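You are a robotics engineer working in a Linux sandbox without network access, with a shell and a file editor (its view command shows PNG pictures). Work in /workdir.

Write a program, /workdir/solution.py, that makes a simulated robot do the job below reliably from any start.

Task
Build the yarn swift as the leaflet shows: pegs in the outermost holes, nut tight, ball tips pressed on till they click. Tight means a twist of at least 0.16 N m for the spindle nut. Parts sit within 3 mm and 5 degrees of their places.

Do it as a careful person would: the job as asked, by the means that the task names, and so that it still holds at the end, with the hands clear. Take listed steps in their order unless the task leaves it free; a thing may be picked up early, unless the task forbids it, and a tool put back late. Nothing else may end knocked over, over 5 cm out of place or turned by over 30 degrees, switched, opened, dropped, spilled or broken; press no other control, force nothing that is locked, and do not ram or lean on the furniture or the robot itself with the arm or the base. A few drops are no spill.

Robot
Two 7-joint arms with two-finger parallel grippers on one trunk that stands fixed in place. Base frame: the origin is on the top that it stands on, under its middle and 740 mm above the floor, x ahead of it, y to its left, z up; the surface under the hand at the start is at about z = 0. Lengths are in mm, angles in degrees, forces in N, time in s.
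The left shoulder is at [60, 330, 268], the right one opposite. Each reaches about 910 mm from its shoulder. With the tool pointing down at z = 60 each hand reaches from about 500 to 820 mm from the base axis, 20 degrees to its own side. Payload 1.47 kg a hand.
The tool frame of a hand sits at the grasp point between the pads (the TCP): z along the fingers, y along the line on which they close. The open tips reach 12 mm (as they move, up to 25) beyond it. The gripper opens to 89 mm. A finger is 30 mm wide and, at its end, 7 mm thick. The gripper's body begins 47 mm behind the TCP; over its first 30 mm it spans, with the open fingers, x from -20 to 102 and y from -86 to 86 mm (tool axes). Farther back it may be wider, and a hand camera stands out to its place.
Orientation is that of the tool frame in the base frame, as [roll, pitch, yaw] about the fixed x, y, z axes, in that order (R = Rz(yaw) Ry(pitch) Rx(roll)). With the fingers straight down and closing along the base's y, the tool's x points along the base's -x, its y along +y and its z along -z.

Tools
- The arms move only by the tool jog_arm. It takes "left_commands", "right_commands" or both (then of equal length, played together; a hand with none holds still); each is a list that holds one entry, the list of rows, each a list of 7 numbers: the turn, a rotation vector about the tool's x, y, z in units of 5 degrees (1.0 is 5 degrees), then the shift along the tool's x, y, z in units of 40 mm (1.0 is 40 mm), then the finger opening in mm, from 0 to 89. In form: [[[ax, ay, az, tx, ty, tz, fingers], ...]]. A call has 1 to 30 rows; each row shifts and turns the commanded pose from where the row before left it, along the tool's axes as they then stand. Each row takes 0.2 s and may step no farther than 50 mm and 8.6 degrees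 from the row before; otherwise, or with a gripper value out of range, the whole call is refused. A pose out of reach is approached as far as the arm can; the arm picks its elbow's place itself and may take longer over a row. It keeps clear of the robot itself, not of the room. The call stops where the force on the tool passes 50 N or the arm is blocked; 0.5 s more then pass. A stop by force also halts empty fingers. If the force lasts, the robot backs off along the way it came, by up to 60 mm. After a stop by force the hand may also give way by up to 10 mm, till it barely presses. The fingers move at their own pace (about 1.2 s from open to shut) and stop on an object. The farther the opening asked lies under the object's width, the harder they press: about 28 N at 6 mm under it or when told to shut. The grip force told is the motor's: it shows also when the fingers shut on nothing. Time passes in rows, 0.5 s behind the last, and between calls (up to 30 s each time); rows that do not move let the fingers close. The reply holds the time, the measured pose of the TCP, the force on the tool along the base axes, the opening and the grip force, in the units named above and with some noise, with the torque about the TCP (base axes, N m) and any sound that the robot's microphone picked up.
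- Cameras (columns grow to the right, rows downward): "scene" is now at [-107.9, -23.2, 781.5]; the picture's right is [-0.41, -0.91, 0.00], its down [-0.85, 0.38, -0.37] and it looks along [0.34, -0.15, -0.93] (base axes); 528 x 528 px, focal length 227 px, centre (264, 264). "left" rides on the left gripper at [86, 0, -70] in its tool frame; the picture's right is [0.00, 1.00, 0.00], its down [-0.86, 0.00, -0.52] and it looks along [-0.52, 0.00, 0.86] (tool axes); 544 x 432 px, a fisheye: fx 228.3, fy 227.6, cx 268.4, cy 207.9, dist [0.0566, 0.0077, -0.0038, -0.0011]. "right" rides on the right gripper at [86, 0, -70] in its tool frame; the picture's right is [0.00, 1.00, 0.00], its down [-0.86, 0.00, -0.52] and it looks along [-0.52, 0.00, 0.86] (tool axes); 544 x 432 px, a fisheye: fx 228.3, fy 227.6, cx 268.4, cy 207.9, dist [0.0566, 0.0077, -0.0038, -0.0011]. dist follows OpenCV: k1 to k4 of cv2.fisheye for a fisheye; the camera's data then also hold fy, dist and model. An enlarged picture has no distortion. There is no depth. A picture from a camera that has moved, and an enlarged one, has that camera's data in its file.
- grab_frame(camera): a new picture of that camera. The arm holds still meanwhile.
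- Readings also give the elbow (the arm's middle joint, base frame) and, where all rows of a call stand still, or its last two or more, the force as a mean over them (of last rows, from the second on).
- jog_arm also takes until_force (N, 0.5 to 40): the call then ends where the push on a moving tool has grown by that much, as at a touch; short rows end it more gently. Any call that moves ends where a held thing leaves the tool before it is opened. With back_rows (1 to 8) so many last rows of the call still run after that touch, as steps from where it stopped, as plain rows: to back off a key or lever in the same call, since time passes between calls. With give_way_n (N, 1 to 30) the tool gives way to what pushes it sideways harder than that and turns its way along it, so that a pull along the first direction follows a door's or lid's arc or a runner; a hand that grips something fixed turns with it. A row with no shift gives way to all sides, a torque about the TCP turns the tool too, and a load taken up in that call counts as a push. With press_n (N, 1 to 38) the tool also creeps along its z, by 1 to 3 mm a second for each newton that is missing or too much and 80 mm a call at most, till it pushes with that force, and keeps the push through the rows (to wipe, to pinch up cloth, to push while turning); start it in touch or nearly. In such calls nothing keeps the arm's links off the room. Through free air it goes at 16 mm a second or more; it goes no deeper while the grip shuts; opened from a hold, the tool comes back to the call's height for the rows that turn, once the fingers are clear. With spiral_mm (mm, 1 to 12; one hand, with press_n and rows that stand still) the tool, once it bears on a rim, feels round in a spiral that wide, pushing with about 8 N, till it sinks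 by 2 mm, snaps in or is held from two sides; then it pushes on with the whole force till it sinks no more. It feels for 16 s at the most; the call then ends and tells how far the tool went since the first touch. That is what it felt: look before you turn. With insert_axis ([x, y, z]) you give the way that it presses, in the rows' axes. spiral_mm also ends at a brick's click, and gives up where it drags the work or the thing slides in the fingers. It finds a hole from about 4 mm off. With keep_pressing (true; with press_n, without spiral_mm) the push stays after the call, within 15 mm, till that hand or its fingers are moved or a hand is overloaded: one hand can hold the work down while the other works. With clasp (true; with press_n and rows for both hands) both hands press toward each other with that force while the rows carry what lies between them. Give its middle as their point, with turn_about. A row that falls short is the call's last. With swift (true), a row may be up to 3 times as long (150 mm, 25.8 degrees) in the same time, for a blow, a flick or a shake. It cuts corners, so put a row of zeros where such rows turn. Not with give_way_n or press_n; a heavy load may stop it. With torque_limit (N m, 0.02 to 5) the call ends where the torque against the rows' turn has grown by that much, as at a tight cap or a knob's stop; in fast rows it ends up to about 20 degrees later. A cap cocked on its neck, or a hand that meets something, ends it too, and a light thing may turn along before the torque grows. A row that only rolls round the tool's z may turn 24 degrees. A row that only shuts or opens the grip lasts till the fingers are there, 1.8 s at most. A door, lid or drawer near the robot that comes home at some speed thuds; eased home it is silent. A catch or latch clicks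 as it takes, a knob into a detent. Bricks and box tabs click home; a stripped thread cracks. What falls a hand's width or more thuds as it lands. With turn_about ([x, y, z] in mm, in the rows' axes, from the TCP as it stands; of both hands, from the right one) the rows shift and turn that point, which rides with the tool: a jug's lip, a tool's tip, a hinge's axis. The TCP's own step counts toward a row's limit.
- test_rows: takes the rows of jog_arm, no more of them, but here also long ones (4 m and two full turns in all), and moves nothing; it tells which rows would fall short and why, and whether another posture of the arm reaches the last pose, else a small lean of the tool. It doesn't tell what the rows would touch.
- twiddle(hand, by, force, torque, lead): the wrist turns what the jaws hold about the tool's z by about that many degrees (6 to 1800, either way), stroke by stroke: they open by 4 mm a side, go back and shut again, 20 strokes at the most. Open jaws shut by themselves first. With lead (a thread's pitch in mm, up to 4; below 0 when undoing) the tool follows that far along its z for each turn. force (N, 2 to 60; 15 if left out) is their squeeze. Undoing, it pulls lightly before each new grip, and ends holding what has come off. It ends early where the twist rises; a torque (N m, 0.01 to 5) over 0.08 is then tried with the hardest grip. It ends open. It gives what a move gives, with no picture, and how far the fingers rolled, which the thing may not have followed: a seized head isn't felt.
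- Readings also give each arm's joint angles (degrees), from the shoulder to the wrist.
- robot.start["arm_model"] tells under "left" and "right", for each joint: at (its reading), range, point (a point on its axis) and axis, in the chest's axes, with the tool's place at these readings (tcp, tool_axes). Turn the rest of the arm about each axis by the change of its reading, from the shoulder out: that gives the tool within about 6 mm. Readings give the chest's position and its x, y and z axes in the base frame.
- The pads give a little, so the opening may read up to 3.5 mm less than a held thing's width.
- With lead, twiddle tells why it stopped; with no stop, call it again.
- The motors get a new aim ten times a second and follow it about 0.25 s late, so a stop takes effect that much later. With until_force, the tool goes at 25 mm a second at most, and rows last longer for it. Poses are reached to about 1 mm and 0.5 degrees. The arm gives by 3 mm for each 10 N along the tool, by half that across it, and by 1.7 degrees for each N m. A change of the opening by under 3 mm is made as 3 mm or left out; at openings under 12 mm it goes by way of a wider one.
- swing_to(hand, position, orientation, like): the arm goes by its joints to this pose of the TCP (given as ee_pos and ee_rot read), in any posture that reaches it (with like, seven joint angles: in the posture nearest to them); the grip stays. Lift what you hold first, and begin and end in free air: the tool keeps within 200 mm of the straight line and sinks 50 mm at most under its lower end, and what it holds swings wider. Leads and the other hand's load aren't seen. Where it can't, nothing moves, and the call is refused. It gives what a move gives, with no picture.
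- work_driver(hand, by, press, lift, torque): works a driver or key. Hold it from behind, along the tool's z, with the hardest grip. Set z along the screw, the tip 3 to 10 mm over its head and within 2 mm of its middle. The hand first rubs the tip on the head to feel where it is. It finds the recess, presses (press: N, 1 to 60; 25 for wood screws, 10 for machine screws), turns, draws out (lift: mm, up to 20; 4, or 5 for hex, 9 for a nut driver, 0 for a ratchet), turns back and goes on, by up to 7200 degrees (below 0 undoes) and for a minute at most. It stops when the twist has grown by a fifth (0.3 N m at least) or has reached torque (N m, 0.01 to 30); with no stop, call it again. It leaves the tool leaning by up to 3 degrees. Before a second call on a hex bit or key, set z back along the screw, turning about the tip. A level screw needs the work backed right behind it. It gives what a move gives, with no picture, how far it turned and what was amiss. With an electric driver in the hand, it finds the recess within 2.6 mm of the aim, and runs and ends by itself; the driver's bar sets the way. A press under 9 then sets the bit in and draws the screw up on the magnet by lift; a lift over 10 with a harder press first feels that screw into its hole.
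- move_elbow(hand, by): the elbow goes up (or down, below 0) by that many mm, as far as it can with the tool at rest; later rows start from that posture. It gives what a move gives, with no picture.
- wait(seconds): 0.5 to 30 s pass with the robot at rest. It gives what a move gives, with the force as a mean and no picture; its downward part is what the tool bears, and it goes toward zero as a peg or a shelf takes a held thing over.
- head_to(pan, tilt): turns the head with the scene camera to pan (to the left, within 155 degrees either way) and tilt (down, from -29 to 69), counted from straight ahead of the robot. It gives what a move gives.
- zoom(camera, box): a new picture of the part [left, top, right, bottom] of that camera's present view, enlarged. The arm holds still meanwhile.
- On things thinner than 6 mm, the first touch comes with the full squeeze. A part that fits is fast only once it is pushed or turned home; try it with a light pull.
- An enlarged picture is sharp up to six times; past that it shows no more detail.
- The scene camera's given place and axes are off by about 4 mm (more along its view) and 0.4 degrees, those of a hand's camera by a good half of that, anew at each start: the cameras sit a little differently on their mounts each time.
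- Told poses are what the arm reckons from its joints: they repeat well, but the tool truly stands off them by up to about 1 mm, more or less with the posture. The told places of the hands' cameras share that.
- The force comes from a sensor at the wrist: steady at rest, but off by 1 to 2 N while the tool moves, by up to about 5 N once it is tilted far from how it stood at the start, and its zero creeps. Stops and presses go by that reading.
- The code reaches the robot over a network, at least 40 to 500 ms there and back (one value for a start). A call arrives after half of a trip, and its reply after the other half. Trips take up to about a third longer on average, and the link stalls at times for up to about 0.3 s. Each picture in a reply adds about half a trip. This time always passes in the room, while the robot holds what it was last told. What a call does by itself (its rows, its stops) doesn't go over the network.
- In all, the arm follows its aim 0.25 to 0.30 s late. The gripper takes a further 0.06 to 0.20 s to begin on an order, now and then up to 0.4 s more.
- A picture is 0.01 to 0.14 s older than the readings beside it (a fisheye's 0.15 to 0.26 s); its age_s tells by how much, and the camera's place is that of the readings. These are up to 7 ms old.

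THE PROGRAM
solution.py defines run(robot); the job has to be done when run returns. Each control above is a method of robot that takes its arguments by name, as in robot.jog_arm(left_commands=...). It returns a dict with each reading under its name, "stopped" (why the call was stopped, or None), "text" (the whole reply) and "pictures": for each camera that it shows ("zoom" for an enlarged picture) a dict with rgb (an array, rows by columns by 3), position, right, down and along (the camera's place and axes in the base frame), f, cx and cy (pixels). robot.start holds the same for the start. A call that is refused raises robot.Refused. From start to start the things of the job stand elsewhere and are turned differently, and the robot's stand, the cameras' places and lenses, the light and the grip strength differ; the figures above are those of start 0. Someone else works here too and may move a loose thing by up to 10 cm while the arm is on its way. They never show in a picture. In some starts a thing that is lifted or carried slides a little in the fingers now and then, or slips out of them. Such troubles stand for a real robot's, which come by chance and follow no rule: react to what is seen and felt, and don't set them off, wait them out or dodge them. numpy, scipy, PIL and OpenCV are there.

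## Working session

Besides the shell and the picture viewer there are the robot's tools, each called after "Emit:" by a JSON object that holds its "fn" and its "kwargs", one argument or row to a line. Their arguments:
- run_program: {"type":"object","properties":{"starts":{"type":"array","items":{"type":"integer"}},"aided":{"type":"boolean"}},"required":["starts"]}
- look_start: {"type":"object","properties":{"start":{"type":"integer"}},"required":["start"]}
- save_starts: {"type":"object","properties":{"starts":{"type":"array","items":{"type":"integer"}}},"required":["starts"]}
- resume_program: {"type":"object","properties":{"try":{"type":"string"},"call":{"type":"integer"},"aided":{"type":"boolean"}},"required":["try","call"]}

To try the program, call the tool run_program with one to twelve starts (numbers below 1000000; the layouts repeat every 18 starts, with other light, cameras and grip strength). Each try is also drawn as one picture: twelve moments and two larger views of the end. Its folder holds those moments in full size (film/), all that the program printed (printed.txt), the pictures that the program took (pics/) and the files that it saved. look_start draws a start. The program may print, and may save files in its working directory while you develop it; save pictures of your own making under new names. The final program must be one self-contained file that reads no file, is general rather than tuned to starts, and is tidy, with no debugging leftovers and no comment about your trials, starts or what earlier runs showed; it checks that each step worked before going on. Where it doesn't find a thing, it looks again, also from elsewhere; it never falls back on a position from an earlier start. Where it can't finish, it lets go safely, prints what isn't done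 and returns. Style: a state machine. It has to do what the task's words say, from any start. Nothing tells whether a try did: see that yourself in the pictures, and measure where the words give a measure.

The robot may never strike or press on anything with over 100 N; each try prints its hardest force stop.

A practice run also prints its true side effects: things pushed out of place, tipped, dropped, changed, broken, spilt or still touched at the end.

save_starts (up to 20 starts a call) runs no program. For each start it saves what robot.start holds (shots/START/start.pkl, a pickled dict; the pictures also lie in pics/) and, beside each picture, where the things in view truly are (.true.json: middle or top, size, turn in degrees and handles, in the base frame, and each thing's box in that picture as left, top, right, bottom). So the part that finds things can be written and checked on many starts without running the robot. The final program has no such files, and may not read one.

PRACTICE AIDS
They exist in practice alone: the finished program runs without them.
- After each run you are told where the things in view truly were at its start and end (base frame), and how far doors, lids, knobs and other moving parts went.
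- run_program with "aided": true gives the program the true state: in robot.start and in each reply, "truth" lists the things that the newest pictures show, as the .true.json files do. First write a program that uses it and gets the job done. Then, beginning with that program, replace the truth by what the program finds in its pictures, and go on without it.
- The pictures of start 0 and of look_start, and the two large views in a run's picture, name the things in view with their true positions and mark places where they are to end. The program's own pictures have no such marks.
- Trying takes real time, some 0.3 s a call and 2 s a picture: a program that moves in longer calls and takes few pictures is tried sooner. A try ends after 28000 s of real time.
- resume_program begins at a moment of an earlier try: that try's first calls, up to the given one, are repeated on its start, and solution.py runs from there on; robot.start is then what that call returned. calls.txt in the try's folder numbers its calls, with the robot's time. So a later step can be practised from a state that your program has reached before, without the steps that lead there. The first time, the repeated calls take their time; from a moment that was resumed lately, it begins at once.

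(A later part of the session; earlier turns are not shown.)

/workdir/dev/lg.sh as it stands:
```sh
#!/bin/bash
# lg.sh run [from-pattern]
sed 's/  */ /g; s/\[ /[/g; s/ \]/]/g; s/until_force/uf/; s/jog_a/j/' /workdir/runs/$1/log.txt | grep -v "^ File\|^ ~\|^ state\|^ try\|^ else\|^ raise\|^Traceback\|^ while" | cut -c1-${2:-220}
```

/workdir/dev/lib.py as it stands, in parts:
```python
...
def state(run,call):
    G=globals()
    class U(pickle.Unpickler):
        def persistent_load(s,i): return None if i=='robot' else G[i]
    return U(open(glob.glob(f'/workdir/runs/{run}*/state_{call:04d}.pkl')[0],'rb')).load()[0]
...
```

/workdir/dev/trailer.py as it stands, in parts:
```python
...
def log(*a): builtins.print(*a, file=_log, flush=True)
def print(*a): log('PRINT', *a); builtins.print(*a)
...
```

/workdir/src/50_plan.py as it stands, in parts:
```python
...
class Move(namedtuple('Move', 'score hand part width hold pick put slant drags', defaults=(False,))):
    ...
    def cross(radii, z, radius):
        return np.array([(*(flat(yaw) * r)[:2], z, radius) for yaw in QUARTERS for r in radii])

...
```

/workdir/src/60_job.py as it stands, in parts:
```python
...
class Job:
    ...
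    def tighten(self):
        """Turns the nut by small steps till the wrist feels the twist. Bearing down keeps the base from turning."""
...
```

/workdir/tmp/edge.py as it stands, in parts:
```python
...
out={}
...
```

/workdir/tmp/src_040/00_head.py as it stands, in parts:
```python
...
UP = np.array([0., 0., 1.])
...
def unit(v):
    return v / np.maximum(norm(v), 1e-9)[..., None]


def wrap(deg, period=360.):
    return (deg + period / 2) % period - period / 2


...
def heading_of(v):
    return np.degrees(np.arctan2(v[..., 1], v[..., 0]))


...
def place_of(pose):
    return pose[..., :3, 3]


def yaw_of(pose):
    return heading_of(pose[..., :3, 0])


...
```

Emit:
{"fn": "run_program", "kwargs": {
  "starts": [88,89,90,91,92,93,94,95,96,97,98,99]
}}

```text
start 88: the program ran to its end; ended at 1154 s after 722 calls; force stops 0; side effects: none; picture: runs/042_start88/film.png
truly, at the start (base frame, mm): 
truly, at the end (base frame, mm): swift base middle [279.0, -216.0, 58.0], turned -108.0 degrees; cross foot middle [279.0, -216.0, 11.0], turned -18.0 degrees; spacer column middle [279.0, -216.0, 42.0], turned -34.0 degrees; bearing ring middle [280.0, -217.0, 92.0], turned 55.0 degrees; swift arm middle [280.0, -216.0, 79.0], turned 69.0 degrees; swift arm middle [280.0, -216.0, 79.0], turned -21.0 degrees; yarn peg middle [94.0, -144.0, 130.0], turned 56.0 degrees; yarn peg middle [466.0, -288.0, 130.0], turned -35.0 degrees; yarn peg middle [208.0, -403.0, 130.0], turned -79.0 degrees; yarn peg middle [351.0, -30.0, 130.0], turned -5.0 degrees; spindle nut middle [279.0, -216.0, 105.0], turned 172.0 degrees; ball tip middle [466.0, -288.0, 189.0], turned 77.0 degrees; ball tip middle [351.0, -30.0, 189.0], turned 103.0 degrees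; ball tip middle [208.0, -402.0, 189.0], turned 47.0 degrees; ball tip middle [94.0, -144.0, 189.0], turned 121.0 degrees
the ball is not where it was seen
The yarn swift is built.

start 89: the program ran to its end; ended at 1538 s after 929 calls; force stops 0; side effects: none; picture: runs/042_start89/film.png
truly, at the start (base frame, mm): 
truly, at the end (base frame, mm): swift base middle [293.0, 198.0, 58.0], turned -51.0 degrees; cross foot middle [293.0, 198.0, 11.0], turned 39.0 degrees; spacer column middle [293.0, 198.0, 42.0], turned -80.0 degrees; bearing ring middle [294.0, 199.0, 92.0], turned -76.0 degrees; bearing ring middle [293.0, 198.0, 66.0], turned -50.0 degrees; swift arm middle [294.0, 198.0, 79.0], turned -54.0 degrees; swift arm middle [294.0, 198.0, 79.0], turned 36.0 degrees; yarn peg middle [410.0, 36.0, 130.0], turned -38.0 degrees; yarn peg middle [177.0, 360.0, 130.0], turned 49.0 degrees; yarn peg middle [455.0, 315.0, 130.0], turned 5.0 degrees; yarn peg middle [132.0, 81.0, 130.0], turned -100.0 degrees; spindle nut middle [293.0, 198.0, 105.0], turned 125.0 degrees; ball tip middle [455.0, 315.0, 189.0], turned 101.0 degrees; ball tip middle [132.0, 81.0, 189.0], turned 20.0 degrees; ball tip middle [409.0, 37.0, 191.0], turned 69.0 degrees; ball tip middle [177.0, 360.0, 190.0], turned 74.0 degrees
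the fingers did not close on the foot
the spacer has left the fingers
the spacer is not seen on the spindle
the spacer is not in its place
the spacer is not where it was seen
The yarn swift is built.

start 90: the program ran to its end; ended at 1200 s after 767 calls; force stops 0; side effects: none; picture: runs/042_start90/film.png
truly, at the start (base frame, mm): 
truly, at the end (base frame, mm): swift base middle [298.0, -227.0, 58.0], turned -23.0 degrees; cross foot middle [297.0, -228.0, 11.0], turned 67.0 degrees; spacer column middle [298.0, -228.0, 42.0], turned -60.0 degrees; bearing ring middle [298.0, -227.0, 92.0], turned -6.0 degrees; swift arm middle [299.0, -228.0, 79.0], turned -31.0 degrees; swift arm middle [299.0, -228.0, 79.0], turned 59.0 degrees; yarn peg middle [194.0, -398.0, 130.0], turned -33.0 degrees; yarn peg middle [403.0, -57.0, 130.0], turned 15.0 degrees; yarn peg middle [128.0, -124.0, 130.0], turned 33.0 degrees; yarn peg middle [469.0, -332.0, 130.0], turned -61.0 degrees; spindle nut middle [298.0, -227.0, 105.0], turned 130.0 degrees; ball tip middle [468.0, -331.0, 189.0], turned 144.0 degrees; ball tip middle [403.0, -57.0, 189.0], turned 139.0 degrees; ball tip middle [194.0, -398.0, 189.0], turned 54.0 degrees; ball tip middle [128.0, -124.0, 189.0], turned 114.0 degrees
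the fingers did not close on the ball
the ball does not go home
The yarn swift is built.

start 91: the program ran to its end; ended at 1170 s after 722 calls; force stops 0; side effects: none; picture: runs/042_start91/film.png
truly, at the start (base frame, mm): 
truly, at the end (base frame, mm): swift base middle [272.0, 366.0, 58.0], turned -39.0 degrees; cross foot middle [271.0, 366.0, 11.0], turned -129.0 degrees; spacer column middle [272.0, 366.0, 42.0], turned 10.0 degrees; bearing ring middle [272.0, 367.0, 92.0], turned -128.0 degrees; bearing ring middle [272.0, 366.0, 66.0], turned 18.0 degrees; swift arm middle [272.0, 367.0, 79.0], turned -38.0 degrees; swift arm middle [272.0, 366.0, 79.0], turned 52.0 degrees; yarn peg middle [150.0, 208.0, 130.0], turned -69.0 degrees; yarn peg middle [394.0, 524.0, 130.0], turned 7.0 degrees; yarn peg middle [429.0, 244.0, 130.0], turned -48.0 degrees; yarn peg middle [115.0, 490.0, 130.0], turned 37.0 degrees; spindle nut middle [272.0, 366.0, 105.0], turned 50.0 degrees; ball tip middle [150.0, 209.0, 190.0], turned 34.0 degrees; ball tip middle [115.0, 490.0, 190.0], turned 173.0 degrees; ball tip middle [394.0, 524.0, 189.0], turned 80.0 degrees; ball tip middle [429.0, 244.0, 190.0], turned 47.0 degrees
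the left hand was stopped: stopped in row 12 (left hand): the force on the tool changed by as much as was asked; the commanded pose now lies on the row's line, as far along as the tool got
the peg is not in the fingers as it was taken
The yarn swift is built.

start 92: the program ran to its end; ended at 1300 s after 726 calls; force stops 0; side effects: none; picture: runs/042_start92/film.png
truly, at the start (base frame, mm): 
truly, at the end (base frame, mm): swift base middle [303.0, -269.0, 58.0], turned -139.0 degrees; cross foot middle [302.0, -269.0, 11.0], turned 131.0 degrees; spacer column middle [302.0, -269.0, 42.0], turned -24.0 degrees; bearing ring middle [302.0, -269.0, 66.0], turned 9.0 degrees; bearing ring middle [303.0, -269.0, 92.0], turned -33.0 degrees; swift arm middle [303.0, -269.0, 79.0], turned 48.0 degrees; swift arm middle [303.0, -269.0, 79.0], turned -42.0 degrees; yarn peg middle [451.0, -403.0, 130.0], turned -28.0 degrees; yarn peg middle [155.0, -135.0, 130.0], turned 47.0 degrees; yarn peg middle [170.0, -418.0, 130.0], turned -73.0 degrees; yarn peg middle [436.0, -119.0, 130.0], turned -10.0 degrees; spindle nut middle [303.0, -269.0, 105.0], turned 88.0 degrees; ball tip middle [170.0, -418.0, 190.0], turned 64.0 degrees; ball tip middle [155.0, -135.0, 190.0], turned 116.0 degrees; ball tip middle [436.0, -119.0, 189.0], turned 104.0 degrees; ball tip middle [451.0, -403.0, 189.0], turned 59.0 degrees
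the nut does not run down
The yarn swift is built.

start 93: the program ran to its end; ended at 1264 s after 703 calls; force stops 0; side effects: none; picture: runs/042_start93/film.png
truly, at the start (base frame, mm): 
truly, at the end (base frame, mm): swift base middle [300.0, 363.0, 58.0], turned -38.0 degrees; cross foot middle [299.0, 363.0, 11.0], turned 52.0 degrees; spacer column middle [300.0, 363.0, 42.0], turned -38.0 degrees; bearing ring middle [300.0, 363.0, 92.0], turned -91.0 degrees; swift arm middle [300.0, 363.0, 79.0], turned -37.0 degrees; swift arm middle [300.0, 363.0, 79.0], turned 53.0 degrees; yarn peg middle [460.0, 242.0, 130.0], turned -7.0 degrees; yarn peg middle [141.0, 483.0, 130.0], turned 53.0 degrees; yarn peg middle [180.0, 203.0, 130.0], turned -67.0 degrees; yarn peg middle [421.0, 522.0, 130.0], turned -7.0 degrees; spindle nut middle [300.0, 363.0, 105.0], turned -60.0 degrees; ball tip middle [142.0, 483.0, 190.0], turned 124.0 degrees; ball tip middle [180.0, 203.0, 189.0], turned -15.0 degrees; ball tip middle [421.0, 522.0, 189.0], turned 125.0 degrees; ball tip middle [459.0, 243.0, 189.0], turned 59.0 degrees
The yarn swift is built.

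start 94: the program ran to its end; ended at 1386 s after 697 calls; force stops 0; side effects: none; picture: runs/042_start94/film.png
truly, at the start (base frame, mm): 
truly, at the end (base frame, mm): swift base middle [272.0, -308.0, 58.0], turned -130.0 degrees; cross foot middle [272.0, -308.0, 11.0], turned -40.0 degrees; spacer column middle [271.0, -308.0, 42.0], turned 2.0 degrees; bearing ring middle [272.0, -309.0, 92.0], turned 1.0 degrees; bearing ring middle [272.0, -308.0, 66.0], turned -40.0 degrees; swift arm middle [272.0, -308.0, 79.0], turned 45.0 degrees; swift arm middle [272.0, -308.0, 79.0], turned -45.0 degrees; yarn peg middle [130.0, -167.0, 130.0], turned 46.0 degrees; yarn peg middle [414.0, -449.0, 130.0], turned -45.0 degrees; yarn peg middle [132.0, -450.0, 130.0], turned -104.0 degrees; yarn peg middle [413.0, -166.0, 130.0], turned -29.0 degrees; spindle nut middle [272.0, -308.0, 105.0], turned 139.0 degrees; ball tip middle [413.0, -166.0, 190.0], turned 113.0 degrees; ball tip middle [132.0, -450.0, 190.0], turned -1.0 degrees; ball tip middle [130.0, -167.0, 189.0], turned 140.0 degrees; ball tip middle [414.0, -449.0, 189.0], turned 48.0 degrees
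The yarn swift is built.

start 95: the program ran to its end; ended at 1413 s after 789 calls; force stops 0; side effects: none; picture: runs/042_start95/film.png
truly, at the start (base frame, mm): 
truly, at the end (base frame, mm): swift base middle [281.0, 392.0, 58.0], turned -32.0 degrees; cross foot middle [281.0, 391.0, 11.0], turned -122.0 degrees; spacer column middle [281.0, 391.0, 42.0], turned -3.0 degrees; bearing ring middle [281.0, 392.0, 92.0], turned -45.0 degrees; bearing ring middle [281.0, 391.0, 66.0], turned 2.0 degrees; swift arm middle [282.0, 392.0, 79.0], turned -27.0 degrees; swift arm middle [282.0, 392.0, 79.0], turned 63.0 degrees; yarn peg middle [190.0, 214.0, 130.0], turned -58.0 degrees; yarn peg middle [104.0, 483.0, 130.0], turned 46.0 degrees; yarn peg middle [374.0, 569.0, 130.0], turned 2.0 degrees; yarn peg middle [459.0, 299.0, 130.0], turned -43.0 degrees; spindle nut middle [281.0, 392.0, 105.0], turned 45.0 degrees; ball tip middle [190.0, 214.0, 189.0], turned -41.0 degrees; ball tip middle [459.0, 299.0, 189.0], turned 27.0 degrees; ball tip middle [374.0, 569.0, 189.0], turned 143.0 degrees; ball tip middle [104.0, 484.0, 190.0], turned 130.0 degrees
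the fingers did not close on the spacer
The yarn swift is built.

start 96: the program ran to its end; ended at 1190 s after 761 calls; force stops 0; side effects: none; picture: runs/042_start96/film.png
truly, at the start (base frame, mm): 
truly, at the end (base frame, mm): swift base middle [270.0, -297.0, 58.0], turned -129.0 degrees; cross foot middle [270.0, -297.0, 11.0], turned -39.0 degrees; spacer column middle [270.0, -297.0, 42.0], turned -51.0 degrees; bearing ring middle [270.0, -298.0, 92.0], turned -13.0 degrees; swift arm middle [270.0, -297.0, 79.0], turned 50.0 degrees; swift arm middle [271.0, -297.0, 79.0], turned -40.0 degrees; yarn peg middle [117.0, -169.0, 130.0], turned 50.0 degrees; yarn peg middle [424.0, -425.0, 130.0], turned -100.0 degrees; yarn peg middle [143.0, -451.0, 130.0], turned -99.0 degrees; yarn peg middle [397.0, -143.0, 130.0], turned -23.0 degrees; spindle nut middle [270.0, -297.0, 105.0], turned 55.0 degrees; ball tip middle [117.0, -169.0, 189.0], turned 160.0 degrees; ball tip middle [424.0, -424.0, 189.0], turned 50.0 degrees; ball tip middle [397.0, -143.0, 189.0], turned 85.0 degrees; ball tip middle [143.0, -451.0, 190.0], turned -10.0 degrees
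the right arm was stopped: stopped (right hand): the held thing left the tool; the commanded pose is now the measured one
The yarn swift is built.

start 97: the program ran to its end; ended at 1184 s after 706 calls; force stops 0; side effects: none; picture: runs/042_start97/film.png
truly, at the start (base frame, mm): 
truly, at the end (base frame, mm): swift base middle [271.0, -284.0, 58.0], turned -26.0 degrees; cross foot middle [270.0, -285.0, 11.0], turned 64.0 degrees; spacer column middle [270.0, -284.0, 42.0], turned -52.0 degrees; bearing ring middle [271.0, -284.0, 92.0], turned 14.0 degrees; bearing ring middle [271.0, -284.0, 66.0], turned 26.0 degrees; swift arm middle [271.0, -284.0, 79.0], turned -34.0 degrees; swift arm middle [271.0, -284.0, 79.0], turned 56.0 degrees; yarn peg middle [106.0, -172.0, 130.0], turned 86.0 degrees; yarn peg middle [383.0, -120.0, 130.0], turned 26.0 degrees; yarn peg middle [159.0, -450.0, 130.0], turned -80.0 degrees; yarn peg middle [437.0, -397.0, 130.0], turned -34.0 degrees; spindle nut middle [271.0, -284.0, 105.0], turned 69.0 degrees; ball tip middle [383.0, -121.0, 189.0], turned 140.0 degrees; ball tip middle [159.0, -450.0, 189.0], turned 11.0 degrees; ball tip middle [107.0, -173.0, 190.0], turned 154.0 degrees; ball tip middle [437.0, -397.0, 189.0], turned 21.0 degrees
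The yarn swift is built.

start 98: the program ran to its end; ended at 1451 s after 757 calls; force stops 0; side effects: none; picture: runs/042_start98/film.png
truly, at the start (base frame, mm): 
truly, at the end (base frame, mm): swift base middle [292.0, 333.0, 58.0], turned -134.0 degrees; cross foot middle [291.0, 333.0, 11.0], turned -44.0 degrees; spacer column middle [291.0, 333.0, 42.0], turned -60.0 degrees; bearing ring middle [292.0, 333.0, 92.0], turned -26.0 degrees; swift arm middle [292.0, 333.0, 79.0], turned 46.0 degrees; swift arm middle [292.0, 333.0, 79.0], turned -44.0 degrees; yarn peg middle [153.0, 191.0, 130.0], turned -74.0 degrees; yarn peg middle [148.0, 472.0, 130.0], turned 39.0 degrees; yarn peg middle [436.0, 195.0, 130.0], turned -43.0 degrees; yarn peg middle [432.0, 476.0, 130.0], turned -13.0 degrees; spindle nut middle [292.0, 333.0, 105.0], turned 69.0 degrees; ball tip middle [436.0, 195.0, 189.0], turned 89.0 degrees; ball tip middle [148.0, 472.0, 190.0], turned 122.0 degrees; ball tip middle [432.0, 476.0, 189.0], turned 58.0 degrees; ball tip middle [153.0, 191.0, 189.0], turned -14.0 degrees
the left hand was stopped: stopped in row 6 (left hand): the held thing left the tool; the commanded pose is now the measured one
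the ball is not where it was seen
The yarn swift is built.

start 99: the program ran to its end; ended at 1223 s after 732 calls; force stops 0; side effects: none; picture: runs/042_start99/film.png
truly, at the start (base frame, mm): 
truly, at the end (base frame, mm): swift base middle [293.0, 321.0, 58.0], turned -127.0 degrees; cross foot middle [293.0, 322.0, 11.0], turned 143.0 degrees; spacer column middle [293.0, 321.0, 42.0], turned -57.0 degrees; bearing ring middle [293.0, 321.0, 92.0], turned -15.0 degrees; swift arm middle [294.0, 321.0, 79.0], turned 46.0 degrees; swift arm middle [294.0, 321.0, 79.0], turned -44.0 degrees; yarn peg middle [151.0, 460.0, 130.0], turned 16.0 degrees; yarn peg middle [437.0, 182.0, 130.0], turned -58.0 degrees; yarn peg middle [433.0, 465.0, 130.0], turned -27.0 degrees; yarn peg middle [155.0, 178.0, 130.0], turned -119.0 degrees; spindle nut middle [293.0, 321.0, 105.0], turned 57.0 degrees; ball tip middle [436.0, 183.0, 189.0], turned 60.0 degrees; ball tip middle [151.0, 461.0, 189.0], turned 127.0 degrees; ball tip middle [155.0, 178.0, 189.0], turned 25.0 degrees; ball tip middle [433.0, 465.0, 189.0], turned 113.0 degrees
the ball does not go home
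The yarn swift is built.
```

```bash
cd /workdir; cp -r src tmp/src_042; cat > tmp/audit.py <<'E'
exec(open('dev/lib.py').read())
import re
for d in sorted(glob.glob(f'runs/{sys.argv[1]}_*')):
    t=open(d+'/log.txt').read()
    last=sorted(glob.glob(d+'/state_*'))[-1]; j=state(d[5:],int(last[-8:-4]))
    m=re.findall(r'STATE tighten.*?(?=STATE)',t,re.S)[-1]
    T=[int(x.split()[-1]) for x in re.findall(r'T \[([^\]]*)\]',m)]
    heard={}
    for s in re.finditer(r'STATE \w+ call \d+ built (\d+).*?(?=STATE)',t,re.S):
        for h in re.findall(r'heard: *([^\n]{0,24})',s.group(0)): heard.setdefault(int(s.group(1)),[]).append(h.split(' (')[0][2:8])
    print(d[5:],'site %.0f'%yaw_of(j.site),'base %.0f lower %.0f'%(yaw_of(j.built[0].pose),yaw_of(j.built[4].pose)),'twist',T[2:-1],heard)
E
python3 tmp/audit.py 042
```

```text
042_start88 site 68 base -112 lower 68 twist [0, 15, 21, 20, 21, 28] {12: ['ap'], 13: ['ap'], 14: ['ap'], 15: ['ap']}
042_start89 site 122 base -58 lower -54 twist [-1, 22, 27] {12: ['ap'], 13: ['ap'], 14: ['ap'], 15: ['ap']}
042_start90 site 153 base -29 lower -30 twist [-2, 23] {12: ['ap'], 13: ['ap'], 14: ['ap'], 15: ['ap']}
042_start91 site 144 base -36 lower -38 twist [0, 24] {12: ['ap'], 13: ['ap'], 14: ['ap'], 15: ['ap']}
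042_start92 site 51 base -127 lower 49 twist [-3, 24] {12: ['ap'], 13: ['ap'], 14: ['ap'], 15: ['ap']}
042_start93 site 144 base -37 lower -37 twist [-1, 19, 23] {12: ['ap'], 13: ['ap'], 14: ['ap'], 15: ['ap']}
042_start94 site 48 base -131 lower 45 twist [-3, 21] {12: ['ap'], 13: ['ap'], 14: ['ap'], 15: ['ap']}
042_start95 site 153 base -29 lower -27 twist [-2, 20, 23] {12: ['ap'], 13: ['ap'], 14: ['ap'], 15: ['ap']}
042_start96 site 53 base -126 lower 50 twist [1, 24, 27] {1: ['ud sto'], 12: ['ap'], 13: ['ap'], 14: ['ap'], 15: ['ap']}
042_start97 site 147 base -34 lower -34 twist [0, 25] {12: ['ap'], 13: ['ap'], 14: ['ap'], 15: ['ap']}
042_start98 site 44 base -135 lower 44 twist [2, 20, 19, 16, 13, 17, 27] {12: ['ap'], 13: ['ap'], 14: ['ap'], 15: ['ap']}
042_start99 site 45 base -135 lower 45 twist [0, 29] {12: ['ap'], 13: ['ap'], 14: ['ap'], 15: ['ap']}
```

```bash
cd /workdir && dev/lg.sh 042_start92 330 | grep -v "fit_rest\|^PRINT" | sed -n '/STATE thread_on.*built 7/,/STATE square_cross/p'
```

```text
STATE thread_on call 225 built 7 nut
 226 378s j r 1 [303.7 -269.1 161.6] [179.9 0.1 -37.2] F [0.3 0.2 -1.] T [-4 7 -1] w 29.2 27.8
 227 379s j r 2 [304.1 -268.2 153.1] [179.9 0.1 -37.2] F [0.5 0.2 -1.] T [-6 10 -1] w 29.2 28.2
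 228 380s j r 1 [303.3 -268.4 161.3] [-180. 0.1 -37.2] F [0.4 0.3 -0.8] T [-7 8 -1] w 29.2 28.2
 229 381s j r 2 [303.6 -268.5 153.6] [179.9 0.1 -37.2] F [0.7 0.2 -0.8] T [-5 13 0] w 29.2 28.3
 230 385s j r 13 {'uf': 4} [303.7 -268.9 140.1] [179.9 0.1 -37.2] F [-0.9 -0.4 -0.1] T [-7 11 0] w 29.2 28.1 stopped in row 13 (rig
STATE start_nut call 230 built 7 nut
 231 386s j r 17 {'uf': 3} [303.7 -268.9 140.1] [179.9 0.1 -37.2] F [-0.2 0.2 -0.3] T [-6 11 0] w 29.2 28.0 stopped in row 3 (righ
STATE screw_down call 231 built 7 nut
 232 452s twidd r {'by': 1800, 'force': 15, 'torque': 0.07, 'lead': 1.25} [303.1 -268.2 136.1] [-179.3 0.5 172.2] F [0.6 0.4 -0.4] T [-7 11 -2] w 44.5 0.0 fingers rolled: 1050.0 strokes: 7
 233 518s twidd r {'by': 1800, 'force': 15, 'torque': 0.07, 'lead': 1.25} [303.5 -267.4 133.4] [-179.1 0.3 172.1] F [0.7 0.2 -0.7] T [-6 13 -3] w 44.5 0.1 fingers rolled: 900.0 strokes: 6
 234 553s twidd r {'by': 1800, 'force': 15, 'torque': 0.07, 'lead': 1.25} [303.2 -267.9 132.6] [179.1 -0.2 -20.5] F [0.7 0.1 -0.7] T [-4 12 -2] w 44.5 0.1 fingers rolled: 183.0 strokes: 4 stopped: the twist at the wrist rose to the torque asked for
 235 565s twidd r {'by': 1800, 'force': 15, 'torque': 0.07, 'lead': 1.25} [303.2 -267.9 132.5] [179.1 -0.2 -27.3] F [0.4 -0.1 -0.7] T [0 8 -2] w 44.5 0.1 fingers rolled: 1.0 strokes: 2 stopped: the twist at the wrist rose to the torque asked for
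 236 578s twidd r {'by': 1800, 'force': 15, 'torque': 0.07, 'lead': 1.25} [303.1 -267.6 132.4] [179.2 -0.2 -33.9] F [0.6 -0.1 -0.8] T [0 10 -2] w 44.5 0.2 fingers rolled: 1.0 strokes: 2 stopped: the twist at the wrist rose to the torque asked for
 237 590s twidd r {'by': 1800, 'force': 15, 'torque': 0.07, 'lead': 1.25} [302.9 -267.1 132.3] [179.2 -0.2 -40.6] F [0.4 -0.1 -0.6] T [-1 7 -2] w 44.5 0.1 fingers rolled: 1.0 strokes: 2 stopped: the twist at the wrist rose to the torque asked for
TROUBLE the nut does not run down
STATE recover call 237 built 7 nut
 238 592s j r 2 [303.1 -267.3 142.9] [179.2 -0.3 -40.6] F [0.6 -0.2 -0.7] T [0 10 -2] w 44.5 0.0
 239 594s j r 7 [302.8 -267.6 184.6] [179.2 -0.3 -40.6] F [0.7 0.1 -0.6] T [-4 11 -2] w 44.5 0.0
STATE check call 239 built 7 nut
 240 595s j r 2 [302.7 -267.5 184.3] [179.2 -0.2 -40.6] F [0.7 -0.1 -0.5] T [-1 11 -2] w 41.2 0.1
 241 596s j r 2 [302.7 -267.5 165.5] [179.2 -0.2 -40.6] F [0.5 0.2 -0.2] T [-4 7 -2] w 41.2 0.1
 fit 62 check sup 0.86 n 134 at [302. -266.3 94.8] d [-2.6 0.9 -8.2] [0. 0. 0.]
STATE retake call 242 built 7 nut
 fit 63 retake sup 0.83 n 133 at [301.8 -266.1 94.8] d [-2.9 0.9 -13.2] [0. 0. 0.]
 244 598s swing r [304. -268.4 185.2] [179.9 -0.1 -37.6] F [0.6 -0.2 -0.5] T [1 9 -2] w 41.2 0.0
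 245 602s j r 15 {'uf': 8} [304. -268.5 126.4] [179.8 -0.1 -37.6] F [0.6 -0.1 -0.4] T [-1 9 -2] w 41.2 0.1
STATE screw_down call 245 built 7 nut
 246 614s twidd r {'by': 1800, 'force': 15, 'torque': 0.07, 'lead': 1.25} [303.7 -268.4 126.3] [179.9 -0.1 -45.8] F [0.6 -0.1 -0.7] T [-2 10 -2] w 44.5 0.0 fingers rolled: 2.0 strokes: 2 stopped: the twist at the wrist rose to the torque asked for
STATE tighten call 246 built 7 nut
 247 615s j r 1 [303.7 -268.4 126.3] [179.9 -0.1 -45.8] F [0.6 0. -0.9] T [-2 9 -2] w 44.5 0.0
 248 617s j r 2 [303.7 -268.8 126.3] [179.9 -0.2 -45.8] F [0.6 -1.9 2.] T [-4 9 -3] w 28.8 28.1
 249 618s j r 3 [303.9 -268.9 126.3] [179.9 -0.1 -45.8] F [-2.6 -1.7 7.7] T [-3 18 -3] w 28.8 27.8
 250 620s j r 2 [303.9 -268.6 126.] [179.8 -0.3 -48.6] F [-0.5 -2.6 6.6] T [-4 15 24] w 29.2 27.7
 251 621s j r 2 [303.9 -268.7 126.1] [179.8 -0.2 -48.9] F [0.9 -0.1 0.2] T [-2 9 9] w 29.2 28.0
STATE check call 251 built 7 nut
 252 622s j r 2 [303.9 -268.7 126.] [179.8 -0.2 -48.9] F [0.6 0. -0.4] T [-2 9 -3] w 42.5 0.1
 253 624s j r 3 [303.6 -268.7 165.] [179.9 -0.3 -48.9] F [0.8 0. -0.6] T [-3 12 -2] w 42.5 0.0
 fit 64 check sup 0.80 n 128 at [303.2 -268. 98.] d [-0.6 0.3 0.] [0. 0. 0.]
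STATE tick_off call 254 built 7 nut
STATE measure_swift call 254 built 8 nut
 255 626s j r 2 [303.6 -268.6 164.7] [179.8 -0.2 -48.9] F [0.6 -0.1 -0.7] T [-2 9 -2] w 70.4 0.0
 256 627s swing r [303.7 -267.9 200.] [-179.9 0.1 -38.3] F [0.6 0.1 -0.4] T [-4 9 -4] w 70.4 0.1
 fit 65 measure_swift sup 0.49 n 438 at [303.6 -266.9 70.] d [-0.6 1. 0.] [0. 0. -0.1]
STATE square_cross call 257 built 8 nut
```

View /workdir/runs/042_start97/film.png

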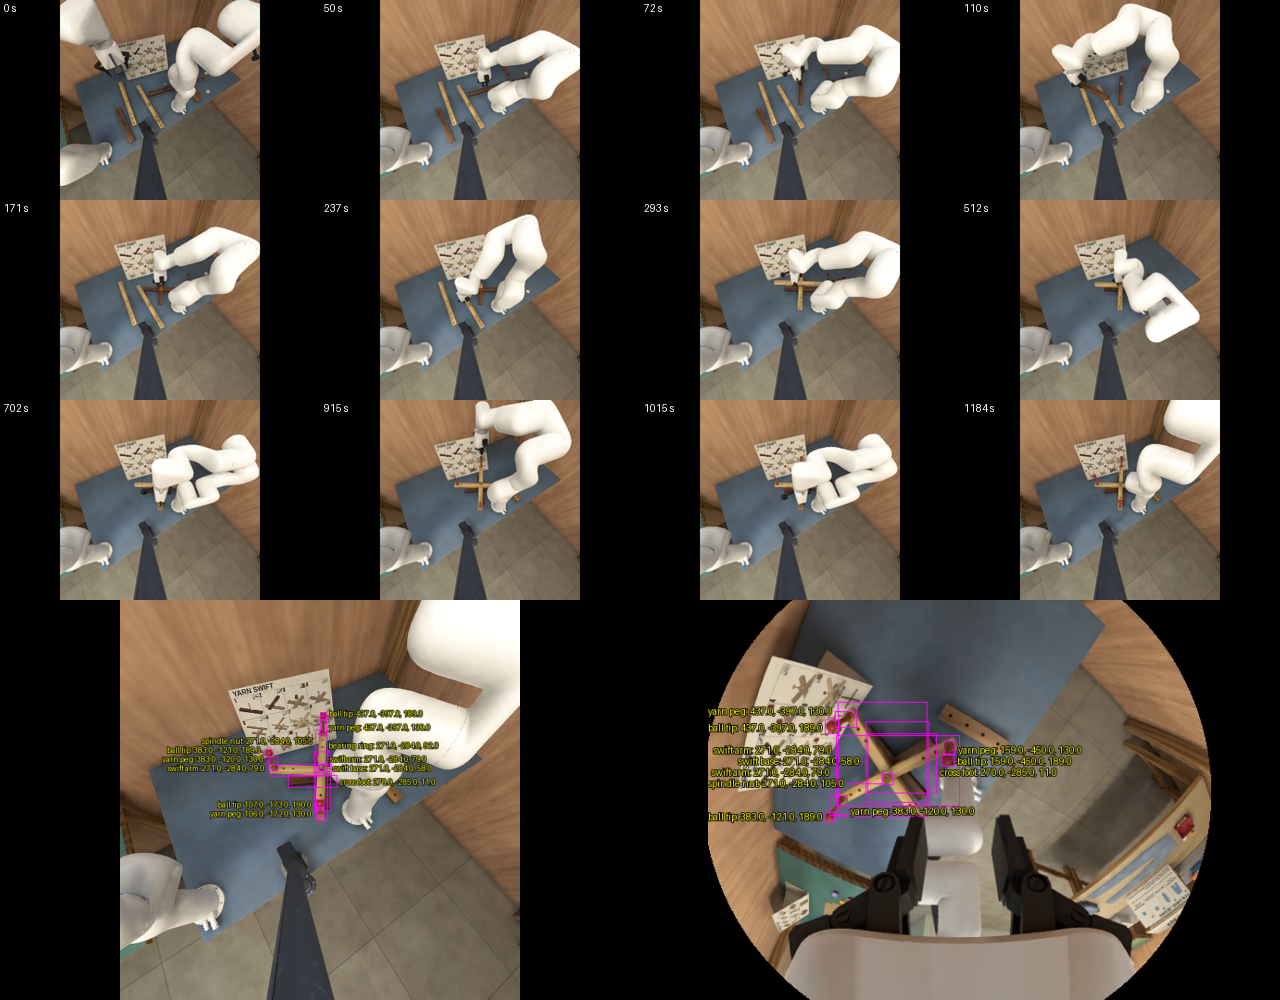

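```bash
cd /workdir && for s in 90 99; do echo == $s; dev/lg.sh 042_start$s 150 | grep -v "fit_rest\|^PRINT" | grep -B75 -A45 "TROUBLE the ball does not go home" | grep "push F\|STATE\|fit\|TROU\|heard" | sed 's/^ push F //' | tr '\n' ';' | sed 's/STATE/\n/g'; done
```

```text
== 90
0.4 h 11.7 [1.6 -1.2] ;2.5 h 9.7 [-0.4 0.1] ;3.9 h 8.4 [-0.1 1.4] ;3.9 h 8.0 [0.2 1.2] rock;4.0 h 7.8 [-0.3 0.9] ;4.8 h 7.4 [0.3 0.5] ;5.7 h 6.9 [-0.4 0.5] ;6.4 h 6.6 [0.2 0.3] ;6.8 h 5.5 [0.2 0.4] ;6.6 h 3.4 [0.3 0.4] ; fit 152 measure_load sup 0.78 n 58 at [121.1 -127.8 183.6] d [0. -0.4 3.1] [0. 0. 0.];
 press_home call 592 built 13 ball;0.9 h 8.1 [2.9 -2.1] ;3.5 h 5.4 [0.3 0.8] ;6.3 h 4.6 [0.8 0.4] ;8.5 h 3.7 [0.3 1.] ;11.2 h 3.3 [0.7 1.2] ;15.0 h 3.1 [0.4 0.9] ;18.0 h 2.9 [0.2 1.4] ;18.7 h 2.5 [-0. 1.8] rock;21.6 h 2.2 [0.1 1.7] ;24.0 h 1.3 [0.5 1.3] ;25.1 h 1.1 [-0.2 1.3] ;26.2 h 0.2 [-0.5 1.] ;25.8 h -0.3 [0. 0.9] rock;28.1 h -0.2 [0.3 1.] ;30.3 h -1.4 [0. 1.3] ;32.9 h -2.4 [-0.2 1.5] ;33.8 h -2.9 [-0.4 1.3] ;35.5 h -2.8 [0.3 0.7] ;36.0 h -3.4 [-0.1 1.3] rock;TROUBLE the ball does not go home;
 recover call 623 built 13 ball;
 check call 626 built 13 ball; fit 153 check sup 0.84 n 64 at [125.5 -128.7 183.] d [-2. -5.1 0.5] [0. 0. 0.];
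 press_home call 629 built 13 ball;0.8 h 8.2 [3.4 -1.4] ;2.8 h 4.8 [0.4 0.4] ;5.1 h 4.3 [0.1 0.4] ;8.3 h 3.8 [0.6 1.] ;11.7 h 3.4 [1.1 1.5] ;15.4 h 3.3 [0.5 1.1] ;17.8 h 3.0 [0.1 1.5] ;19.2 h 2.8 [-0.2 1.1] ;19.8 h 1.8 [0.3 1.2] rock;22.2 h 1.7 [-0.1 1.4] ;25.3 h 1.7 [0.3 1.4] ;26.7 h 0.9 [-0.3 1.3] ;26.7 h 0.4 [-0.1 1.6] rock;== 99
-0.5 h 12.1 [-1. -0.8] ;1.3 h 8.7 [0.5 0.1] ;2.4 h 7.4 [1.2 0.2] ;2.4 h 6.5 [0.3 -0.2] ;3.3 h 6.3 [-0.1 0.2] ;3.7 h 5.6 [0.7 0.7] ;4.4 h 5.5 [0.8 0.6] ;4.8 h 4.4 [0.5 0.3] ; fit 96 measure_load sup 0.90 n 59 at [435.7 466.9 182.4] d [0. 0.2 0.7] [0. 0. 0.];
 press_home call 493 built 12 ball;0.4 h 8.0 [-1.1 -1.5] ;2.6 h 5.8 [0.9 0.8] ;4.4 h 4.6 [1. 0.3] ;7.2 h 3.9 [1. 0.4] ;10.0 h 3.7 [1.3 0.3] ;13.0 h 3.3 [1.4 0.] ;16.2 h 3.0 [0.9 0.5] ;17.3 h 2.8 [1.7 0.9] ;18.5 h 2.8 [1.2 0.9] ;18.9 h 2.2 [1.8 1.4] rock;20.8 h 2.1 [1.1 0.8] ;22.8 h 1.0 [0.4 0.2] ;24.7 h 0.5 [0.6 0.1] ;25.5 h -0.0 [1.1 0.4] ;26.9 h -0.3 [1.2 0.2] ;27.0 h -0.9 [1. 1.] rock;28.9 h -0.7 [0.7 0.6] ;31.7 h -0.7 [0.7 0.4] ;33.5 h -1.1 [1.4 0.6] ;34.4 h -1.1 [1.3 0.4] ;34.8 h -1.7 [1. 0.6] rock;TROUBLE the ball does not go home;
 recover call 526 built 12 ball;
 check call 529 built 12 ball; fit 97 check sup 0.88 n 64 at [433.9 464.5 181.8] d [-2.9 -0.9 -0.7] [0. 0. 0.];
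 press_home call 532 built 12 ball;0.0 h 7.9 [-1.6 -1.7] ;1.8 h 5.1 [0.7 -0.4] ;4.4 h 3.8 [0.5 -0.5] ;6.6 h 3.5 [0.5 1.] ;9.8 h 3.2 [0.9 0.3] ;12.3 h 3.2 [1.3 0.5] ;15.5 h 2.8 [1.5 0.5] ;17.7 h 2.7 [1.4 0.3] ;19.3 h 2.5 [1.2 0.6] ;19.8 h 1.8 [1.7 0.7] rock;21.3 h 1.8 [1.1 0.4] ;24.2 h 1.6 [0.8 0.] ;25.0 h -0.0 [1.3 1.1] ;
```

```bash
cd /workdir && cat > tmp/clicks.py <<'E'
import glob,re,sys
for r in sys.argv[1:]:
  for d in sorted(glob.glob(f'runs/{r}_*')):
    t=open(d+'/log.txt').read(); out={}
    for s in re.finditer(r'STATE (push_in|press_home) call \d+ built (\d+).*?(?=STATE)',t,re.S):
        b=int(s.group(2)); P=re.findall(r'push F (\S+) h (\S+) \[(.*?)\] ?(\w*)',s.group(0))
        if b<12 or not P: continue
        if 'heard' in s.group(0):
            F=max(float(p[0]) for p in P); out.setdefault(b,[]).append('%s%.0f%s'%('g' if s.group(1)=='push_in' else '',F,'r' if P[-1][3] else ''))
        elif s.group(1)=='press_home': out.setdefault(b,[]).append('NO(%s,%s)'%P[-1][:2])
    if out: print(d[5:],' | '.join(' '.join(v) for v in out.values()))
E
python3 tmp/clicks.py 036 037 040 042
```

```text
036_start36 8 | 8 | 13 | 8
036_start38 18r | 19r | -0 8 | 18
036_start39 14 | 17 | 8 | 14
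036_start42 15 | 10 | 11 | 9
036_start43 19 | 12 | 8 | 14
036_start44 10 | 19r | 16 | 11
036_start49 1 11 | 10 | 18r | 14
036_start50 6 | 9 | 11 | 16
036_start51 19r | 14 | 9 | 10
036_start53 8 | 7 | 16 | 19r
037_start55 12 | 9 | 11 | 8
037_start56 9 | 15 | 20r | 11
037_start57 13 | g8 | 16 | 11
037_start58 15 | 10 | 10 | 12
037_start59 17 | 19r | 16 | 11
037_start61 9 | 15 | 13 | 13
037_start62 15 | 8 | 13 | 13
037_start63 8 | 15 | 10 | 11
040_start82 12 | 10 | 8 | 8
040_start84 18r | 8 | 18r | 9
040_start85 19r | 11 | 13 | 9
040_start86 18r | 16 | 12 | 12
042_start88 12 | 18r | 9 | 12
042_start89 10 | 13 | 16 | 15
042_start90 17 | NO(36.0,-3.4) 34 | 13 | 11
042_start91 10 | 16 | 12 | 10
042_start92 21 | 12 | 10 | 7
042_start93 14 | 12 | 11 | 8
042_start94 14 | 18r | 18 | 11
042_start95 19r | 17 | 16 | 13
042_start96 17 | 14 | 16 | 14
042_start97 17 | 15 | 13 | 20r
042_start98 15 | 15 | 9 | 9
042_start99 NO(34.8,-1.7) 34r | 12 | 12 | 18
```

```bash
cd /workdir && cat > tmp/lat.py <<'E'
exec(open('dev/lib.py').read())
import re
rows=[]
for r in sys.argv[1:]:
  for d in sorted(glob.glob(f'runs/{r}_*')):
    t=open(d+'/log.txt').read()
    for s in re.finditer(r'STATE (press_home) call (\d+) built (\d+).*?(?=STATE)',t,re.S):
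        b=int(s.group(3))
        if b<12: continue
        j=state(d[5:],int(s.group(2))); hub=place_of(j.built[4].pose); L=s.group(0).split('\n'); o=[]
        for a,p in zip(L,L[1:]):
            if 'push F' in p:
                v=[np.array(x.split(),float) for x in re.findall(r'\[([^\]]*)\]',a)[:3]]
                out=unit((v[0]-hub)*[1,1,0]); F=v[2]; ang=math.radians(5+.11*F[2]); ax=UP*math.cos(ang)+out*math.sin(ang); rad=out*math.cos(ang)-UP*math.sin(ang)
                o.append((F@ax,F@rad,F@np.cross(UP,out),'r'*('rock' in p)))
        rel=wrap(v[1][2]-heading_of(out))
        rows.append((max(x[0] for x in o),'%s %d rel %4.0f '%(d[-2:],b,rel)+' '.join('%.0f/%.1f/%.1f%s'%x for x in o[2:12])))
for r in sorted(rows): print('%.0f'%r[0],r[1][:200])
E
python3 tmp/lat.py 042
```

```text
7 92 15 rel  -90 5/-0.6/0.0 7/-0.2/-0.2 6/-0.3/-0.3
7 93 15 rel   88 4/0.9/-0.2 6/1.4/-0.1 6/1.1/-0.1 7/1.4/0.1
9 88 14 rel   59 5/-0.3/-0.7 7/-0.1/-0.7 9/0.4/-0.6 8/0.1/-0.3
9 98 15 rel  -73 5/1.0/0.2 7/0.3/0.2 8/1.4/0.3 9/0.6/0.4
9 98 14 rel   89 5/0.7/-0.3 7/0.0/-0.0 8/0.1/-0.0 9/0.9/-0.0 9/0.5/0.2
10 93 14 rel   29 4/-0.4/0.1 6/-0.9/-0.1 8/-0.4/0.0 10/-0.0/0.0 9/-0.1/-0.2
10 92 14 rel   46 4/0.2/0.7 7/0.1/0.4 8/0.4/0.3 10/0.3/0.4 10/0.4/0.4
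10 89 12 rel  -30 5/-0.0/0.4 7/-0.2/0.7 9/0.3/0.6 10/1.5/0.5
10 91 12 rel   30 4/-1.1/-0.2 7/-0.7/-0.2 10/-0.2/-0.5 10/-1.0/-0.2
10 90 15 rel   87 3/0.7/0.9 6/0.4/0.4 8/0.9/1.4 10/1.0/1.0 10/0.9/1.0
11 94 15 rel  -89 4/-0.4/-0.6 7/-0.3/-0.2 9/0.2/0.0 11/0.2/-0.2 10/-0.2/-0.1
11 93 13 rel  -44 5/0.9/0.6 7/1.3/0.3 11/0.7/0.9 11/0.8/0.9
11 91 15 rel  133 6/0.6/-0.9 8/0.9/-0.7 11/0.8/-0.7 11/1.6/-0.6
12 88 12 rel   30 4/-0.1/-0.4 7/-0.3/-0.6 10/-0.6/-0.5 12/-0.0/-0.6 11/-0.3/-0.5
12 99 13 rel   15 6/1.6/0.1 9/1.7/-0.1 12/1.7/0.2 12/1.3/0.1
12 90 14 rel  -72 4/0.5/-1.0 5/0.3/-0.7 8/0.5/-0.7 10/0.6/-0.6 12/0.4/-0.7 11/0.7/-0.7
12 92 13 rel  118 5/-0.6/0.4 9/-0.4/0.3 12/-0.9/0.7 12/-0.8/0.3
13 88 15 rel -102 6/0.0/0.4 8/0.6/0.4 10/0.4/1.0 13/1.2/0.5 12/0.0/0.6
13 99 14 rel   47 5/0.9/-0.8 7/0.6/-1.0 9/1.2/-0.8 11/0.8/-0.7 13/1.3/-0.9 13/0.7/-0.8
13 94 12 rel    1 4/-0.2/-0.2 7/-0.7/0.1 10/-0.3/-0.0 13/-0.2/0.5 12/-0.1/0.3
13 97 14 rel   17 4/0.7/-0.5 6/1.0/-0.6 8/0.8/-0.7 11/0.7/-0.4 13/0.7/-0.3 13/0.9/0.0
13 95 15 rel  119 5/1.2/0.1 8/1.3/-0.0 11/2.2/0.1 13/2.6/0.2 12/1.8/0.2
13 91 14 rel  -31 6/-0.8/0.7 8/-1.3/1.0 11/-1.2/0.9 13/-1.1/1.0 12/-1.4/0.6
14 89 13 rel  -90 7/0.2/-0.8 10/0.9/-0.5 14/1.1/-0.4 14/0.7/-0.6
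14 97 13 rel  -74 5/0.6/-0.1 8/-0.2/0.2 11/0.3/0.2 14/0.4/0.1 13/0.8/-0.2
14 93 12 rel   75 4/-0.1/-0.5 7/-0.0/-0.5 9/-0.1/-0.6 11/-0.3/-0.5 14/-0.2/-0.6 13/0.2/-0.9
14 96 15 rel  -29 6/1.0/0.9 9/1.2/1.2 12/1.7/1.1 14/1.5/0.9 14/1.7/0.9
15 96 13 rel   75 8/0.9/-1.5 11/0.8/-1.3 15/1.3/-1.4 14/0.4/-1.2
15 89 15 rel  119 5/-0.2/-0.1 8/0.1/0.2 11/0.7/-0.1 13/0.3/-0.2 15/0.7/-0.3 14/0.2/0.1
15 98 12 rel   14 4/-0.1/0.3 7/0.1/0.0 10/-0.6/-0.2 12/-0.5/-0.1 15/-0.4/-0.3 14/0.1/-0.2
15 98 13 rel   75 6/1.1/-0.1 10/1.1/-0.3 13/0.8/-0.1 15/1.5/0.0 14/1.0/0.2
16 89 14 rel   12 5/0.3/-0.0 7/0.5/-0.0 10/0.3/0.4 12/0.5/0.0 14/0.6/-0.1 16/0.4/-0.3 15/0.3/-0.5
16 95 14 rel   -0 4/-0.4/-0.1 7/-0.7/0.0 9/-0.4/0.1 11/-0.6/0.3 14/-0.5/-0.0 16/-0.4/-0.0 15/-1.0/-0.3
16 97 12 rel   30 5/0.3/-0.0 9/0.2/0.3 10/-0.0/0.1 13/-0.1/-0.3 16/-0.5/-0.2 14/0.2/0.1
16 91 13 rel -103 7/0.3/0.4 10/0.0/0.7 14/0.3/0.5 16/-0.1/0.3 15/0.2/0.3
17 96 14 rel   61 6/-0.5/-0.7 8/-0.7/-0.9 10/-0.8/-0.7 12/-0.7/-1.1 14/-0.3/-0.8 17/-0.3/-0.7 15/-0.0/-1.0
17 90 12 rel   45 4/1.5/0.1 7/1.1/0.2 9/1.4/0.6 12/1.2/0.2 14/1.2/0.2 16/1.4/0.1 17/1.6/0.4 15/1.6/0.3
17 95 13 rel  -45 5/0.2/1.2 8/0.8/0.9 11/1.0/1.2 15/1.3/1.3 17/1.0/1.3 17/1.0/0.7
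17 96 12 rel  -14 5/-0.8/1.2 7/-0.7/1.1 11/-1.0/1.0 13/-0.9/1.1 16/-0.5/1.0 17/-0.5/0.7 16/-0.1/1.5
18 94 13 rel   89 5/-0.4/-0.0 9/0.6/-0.2 13/0.5/0.0 16/-0.0/-0.2 18/-0.1/0.0 15/-0.1/-0.1r
18 94 14 rel   31 4/-0.1/-0.1 7/0.1/-0.1 9/0.1/0.1 11/0.6/-0.2 14/0.2/-0.2 16/-0.2/-0.2 17/0.4/-0.0 18/0.3/-0.0 18/0.4/0.1r 17/0.3/0.1
18 99 15 rel  -62 6/0.4/0.7 9/0.5/1.0 11/1.0/0.7 14/1.2/0.8 17/1.2/0.8 18/1.4/0.3 15/1.0/0.6
19 88 13 rel   45 6/0.7/0.3 10/1.1/0.2 14/1.0/0.3 17/1.5/0.2 19/1.0/0.6 15/0.9/0.3r
19 95 12 rel   61 6/0.2/-1.3 8/-0.1/-1.3 12/-0.2/-1.0 14/0.4/-1.2 16/-0.6/-1.0 18/-0.3/-1.3 19/-0.1/-1.1 16/0.6/-1.1r
19 97 15 rel  103 4/-0.6/0.8 6/-0.5/0.6 10/-0.1/0.7 13/-0.4/0.5 16/-0.0/-0.1 17/-0.2/-0.1 19/-0.3/0.1 16/-0.2/0.6r
20 92 12 rel   19 4/0.6/-0.5 7/0.7/-0.5 10/1.1/-0.6 12/0.4/-0.7 15/0.4/-0.7 17/0.6/-0.3 18/0.1/-0.4 18/0.5/-0.8r 20/0.9/-0.7 20/0.8/-0.4
34 90 13 rel  -59 4/-0.7/0.3 7/-0.6/0.2 11/-0.2/0.5 14/-0.5/0.1 17/-0.1/0.4 18/-0.1/0.1 19/-0.3/0.3r 21/-0.1/0.5 25/-0.1/0.5 26/0.1/-0.1
35 99 12 rel   -1 5/-0.2/-0.3 7/0.2/-0.4 10/-0.2/-0.4 13/-0.3/-0.1 16/-0.2/-0.4 18/-0.1/-0.5 20/-0.4/-0.4 20/-0.1/-0.6r 22/-0.1/-0.7 25/-0.4/-0.6
35 99 12 rel   -1 4/-0.5/-0.2 7/0.0/-0.6 10/-0.2/-0.7 13/-0.3/-0.5 16/-0.0/-0.9 17/-0.8/-0.1 19/-0.2/-0.4 19/-0.8/-0.4r 21/-0.0/-0.4 23/0.3/-0.2
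36 90 13 rel  -58 5/-0.5/-0.3 8/-1.4/-0.5 10/-0.4/-0.0 14/-1.1/-0.3 17/-1.0/-0.2 18/-1.9/-0.3r 21/-1.6/-0.4 23/-0.6/-0.7 24/-0.5/-0.7 26/-0.4/-0.7
```

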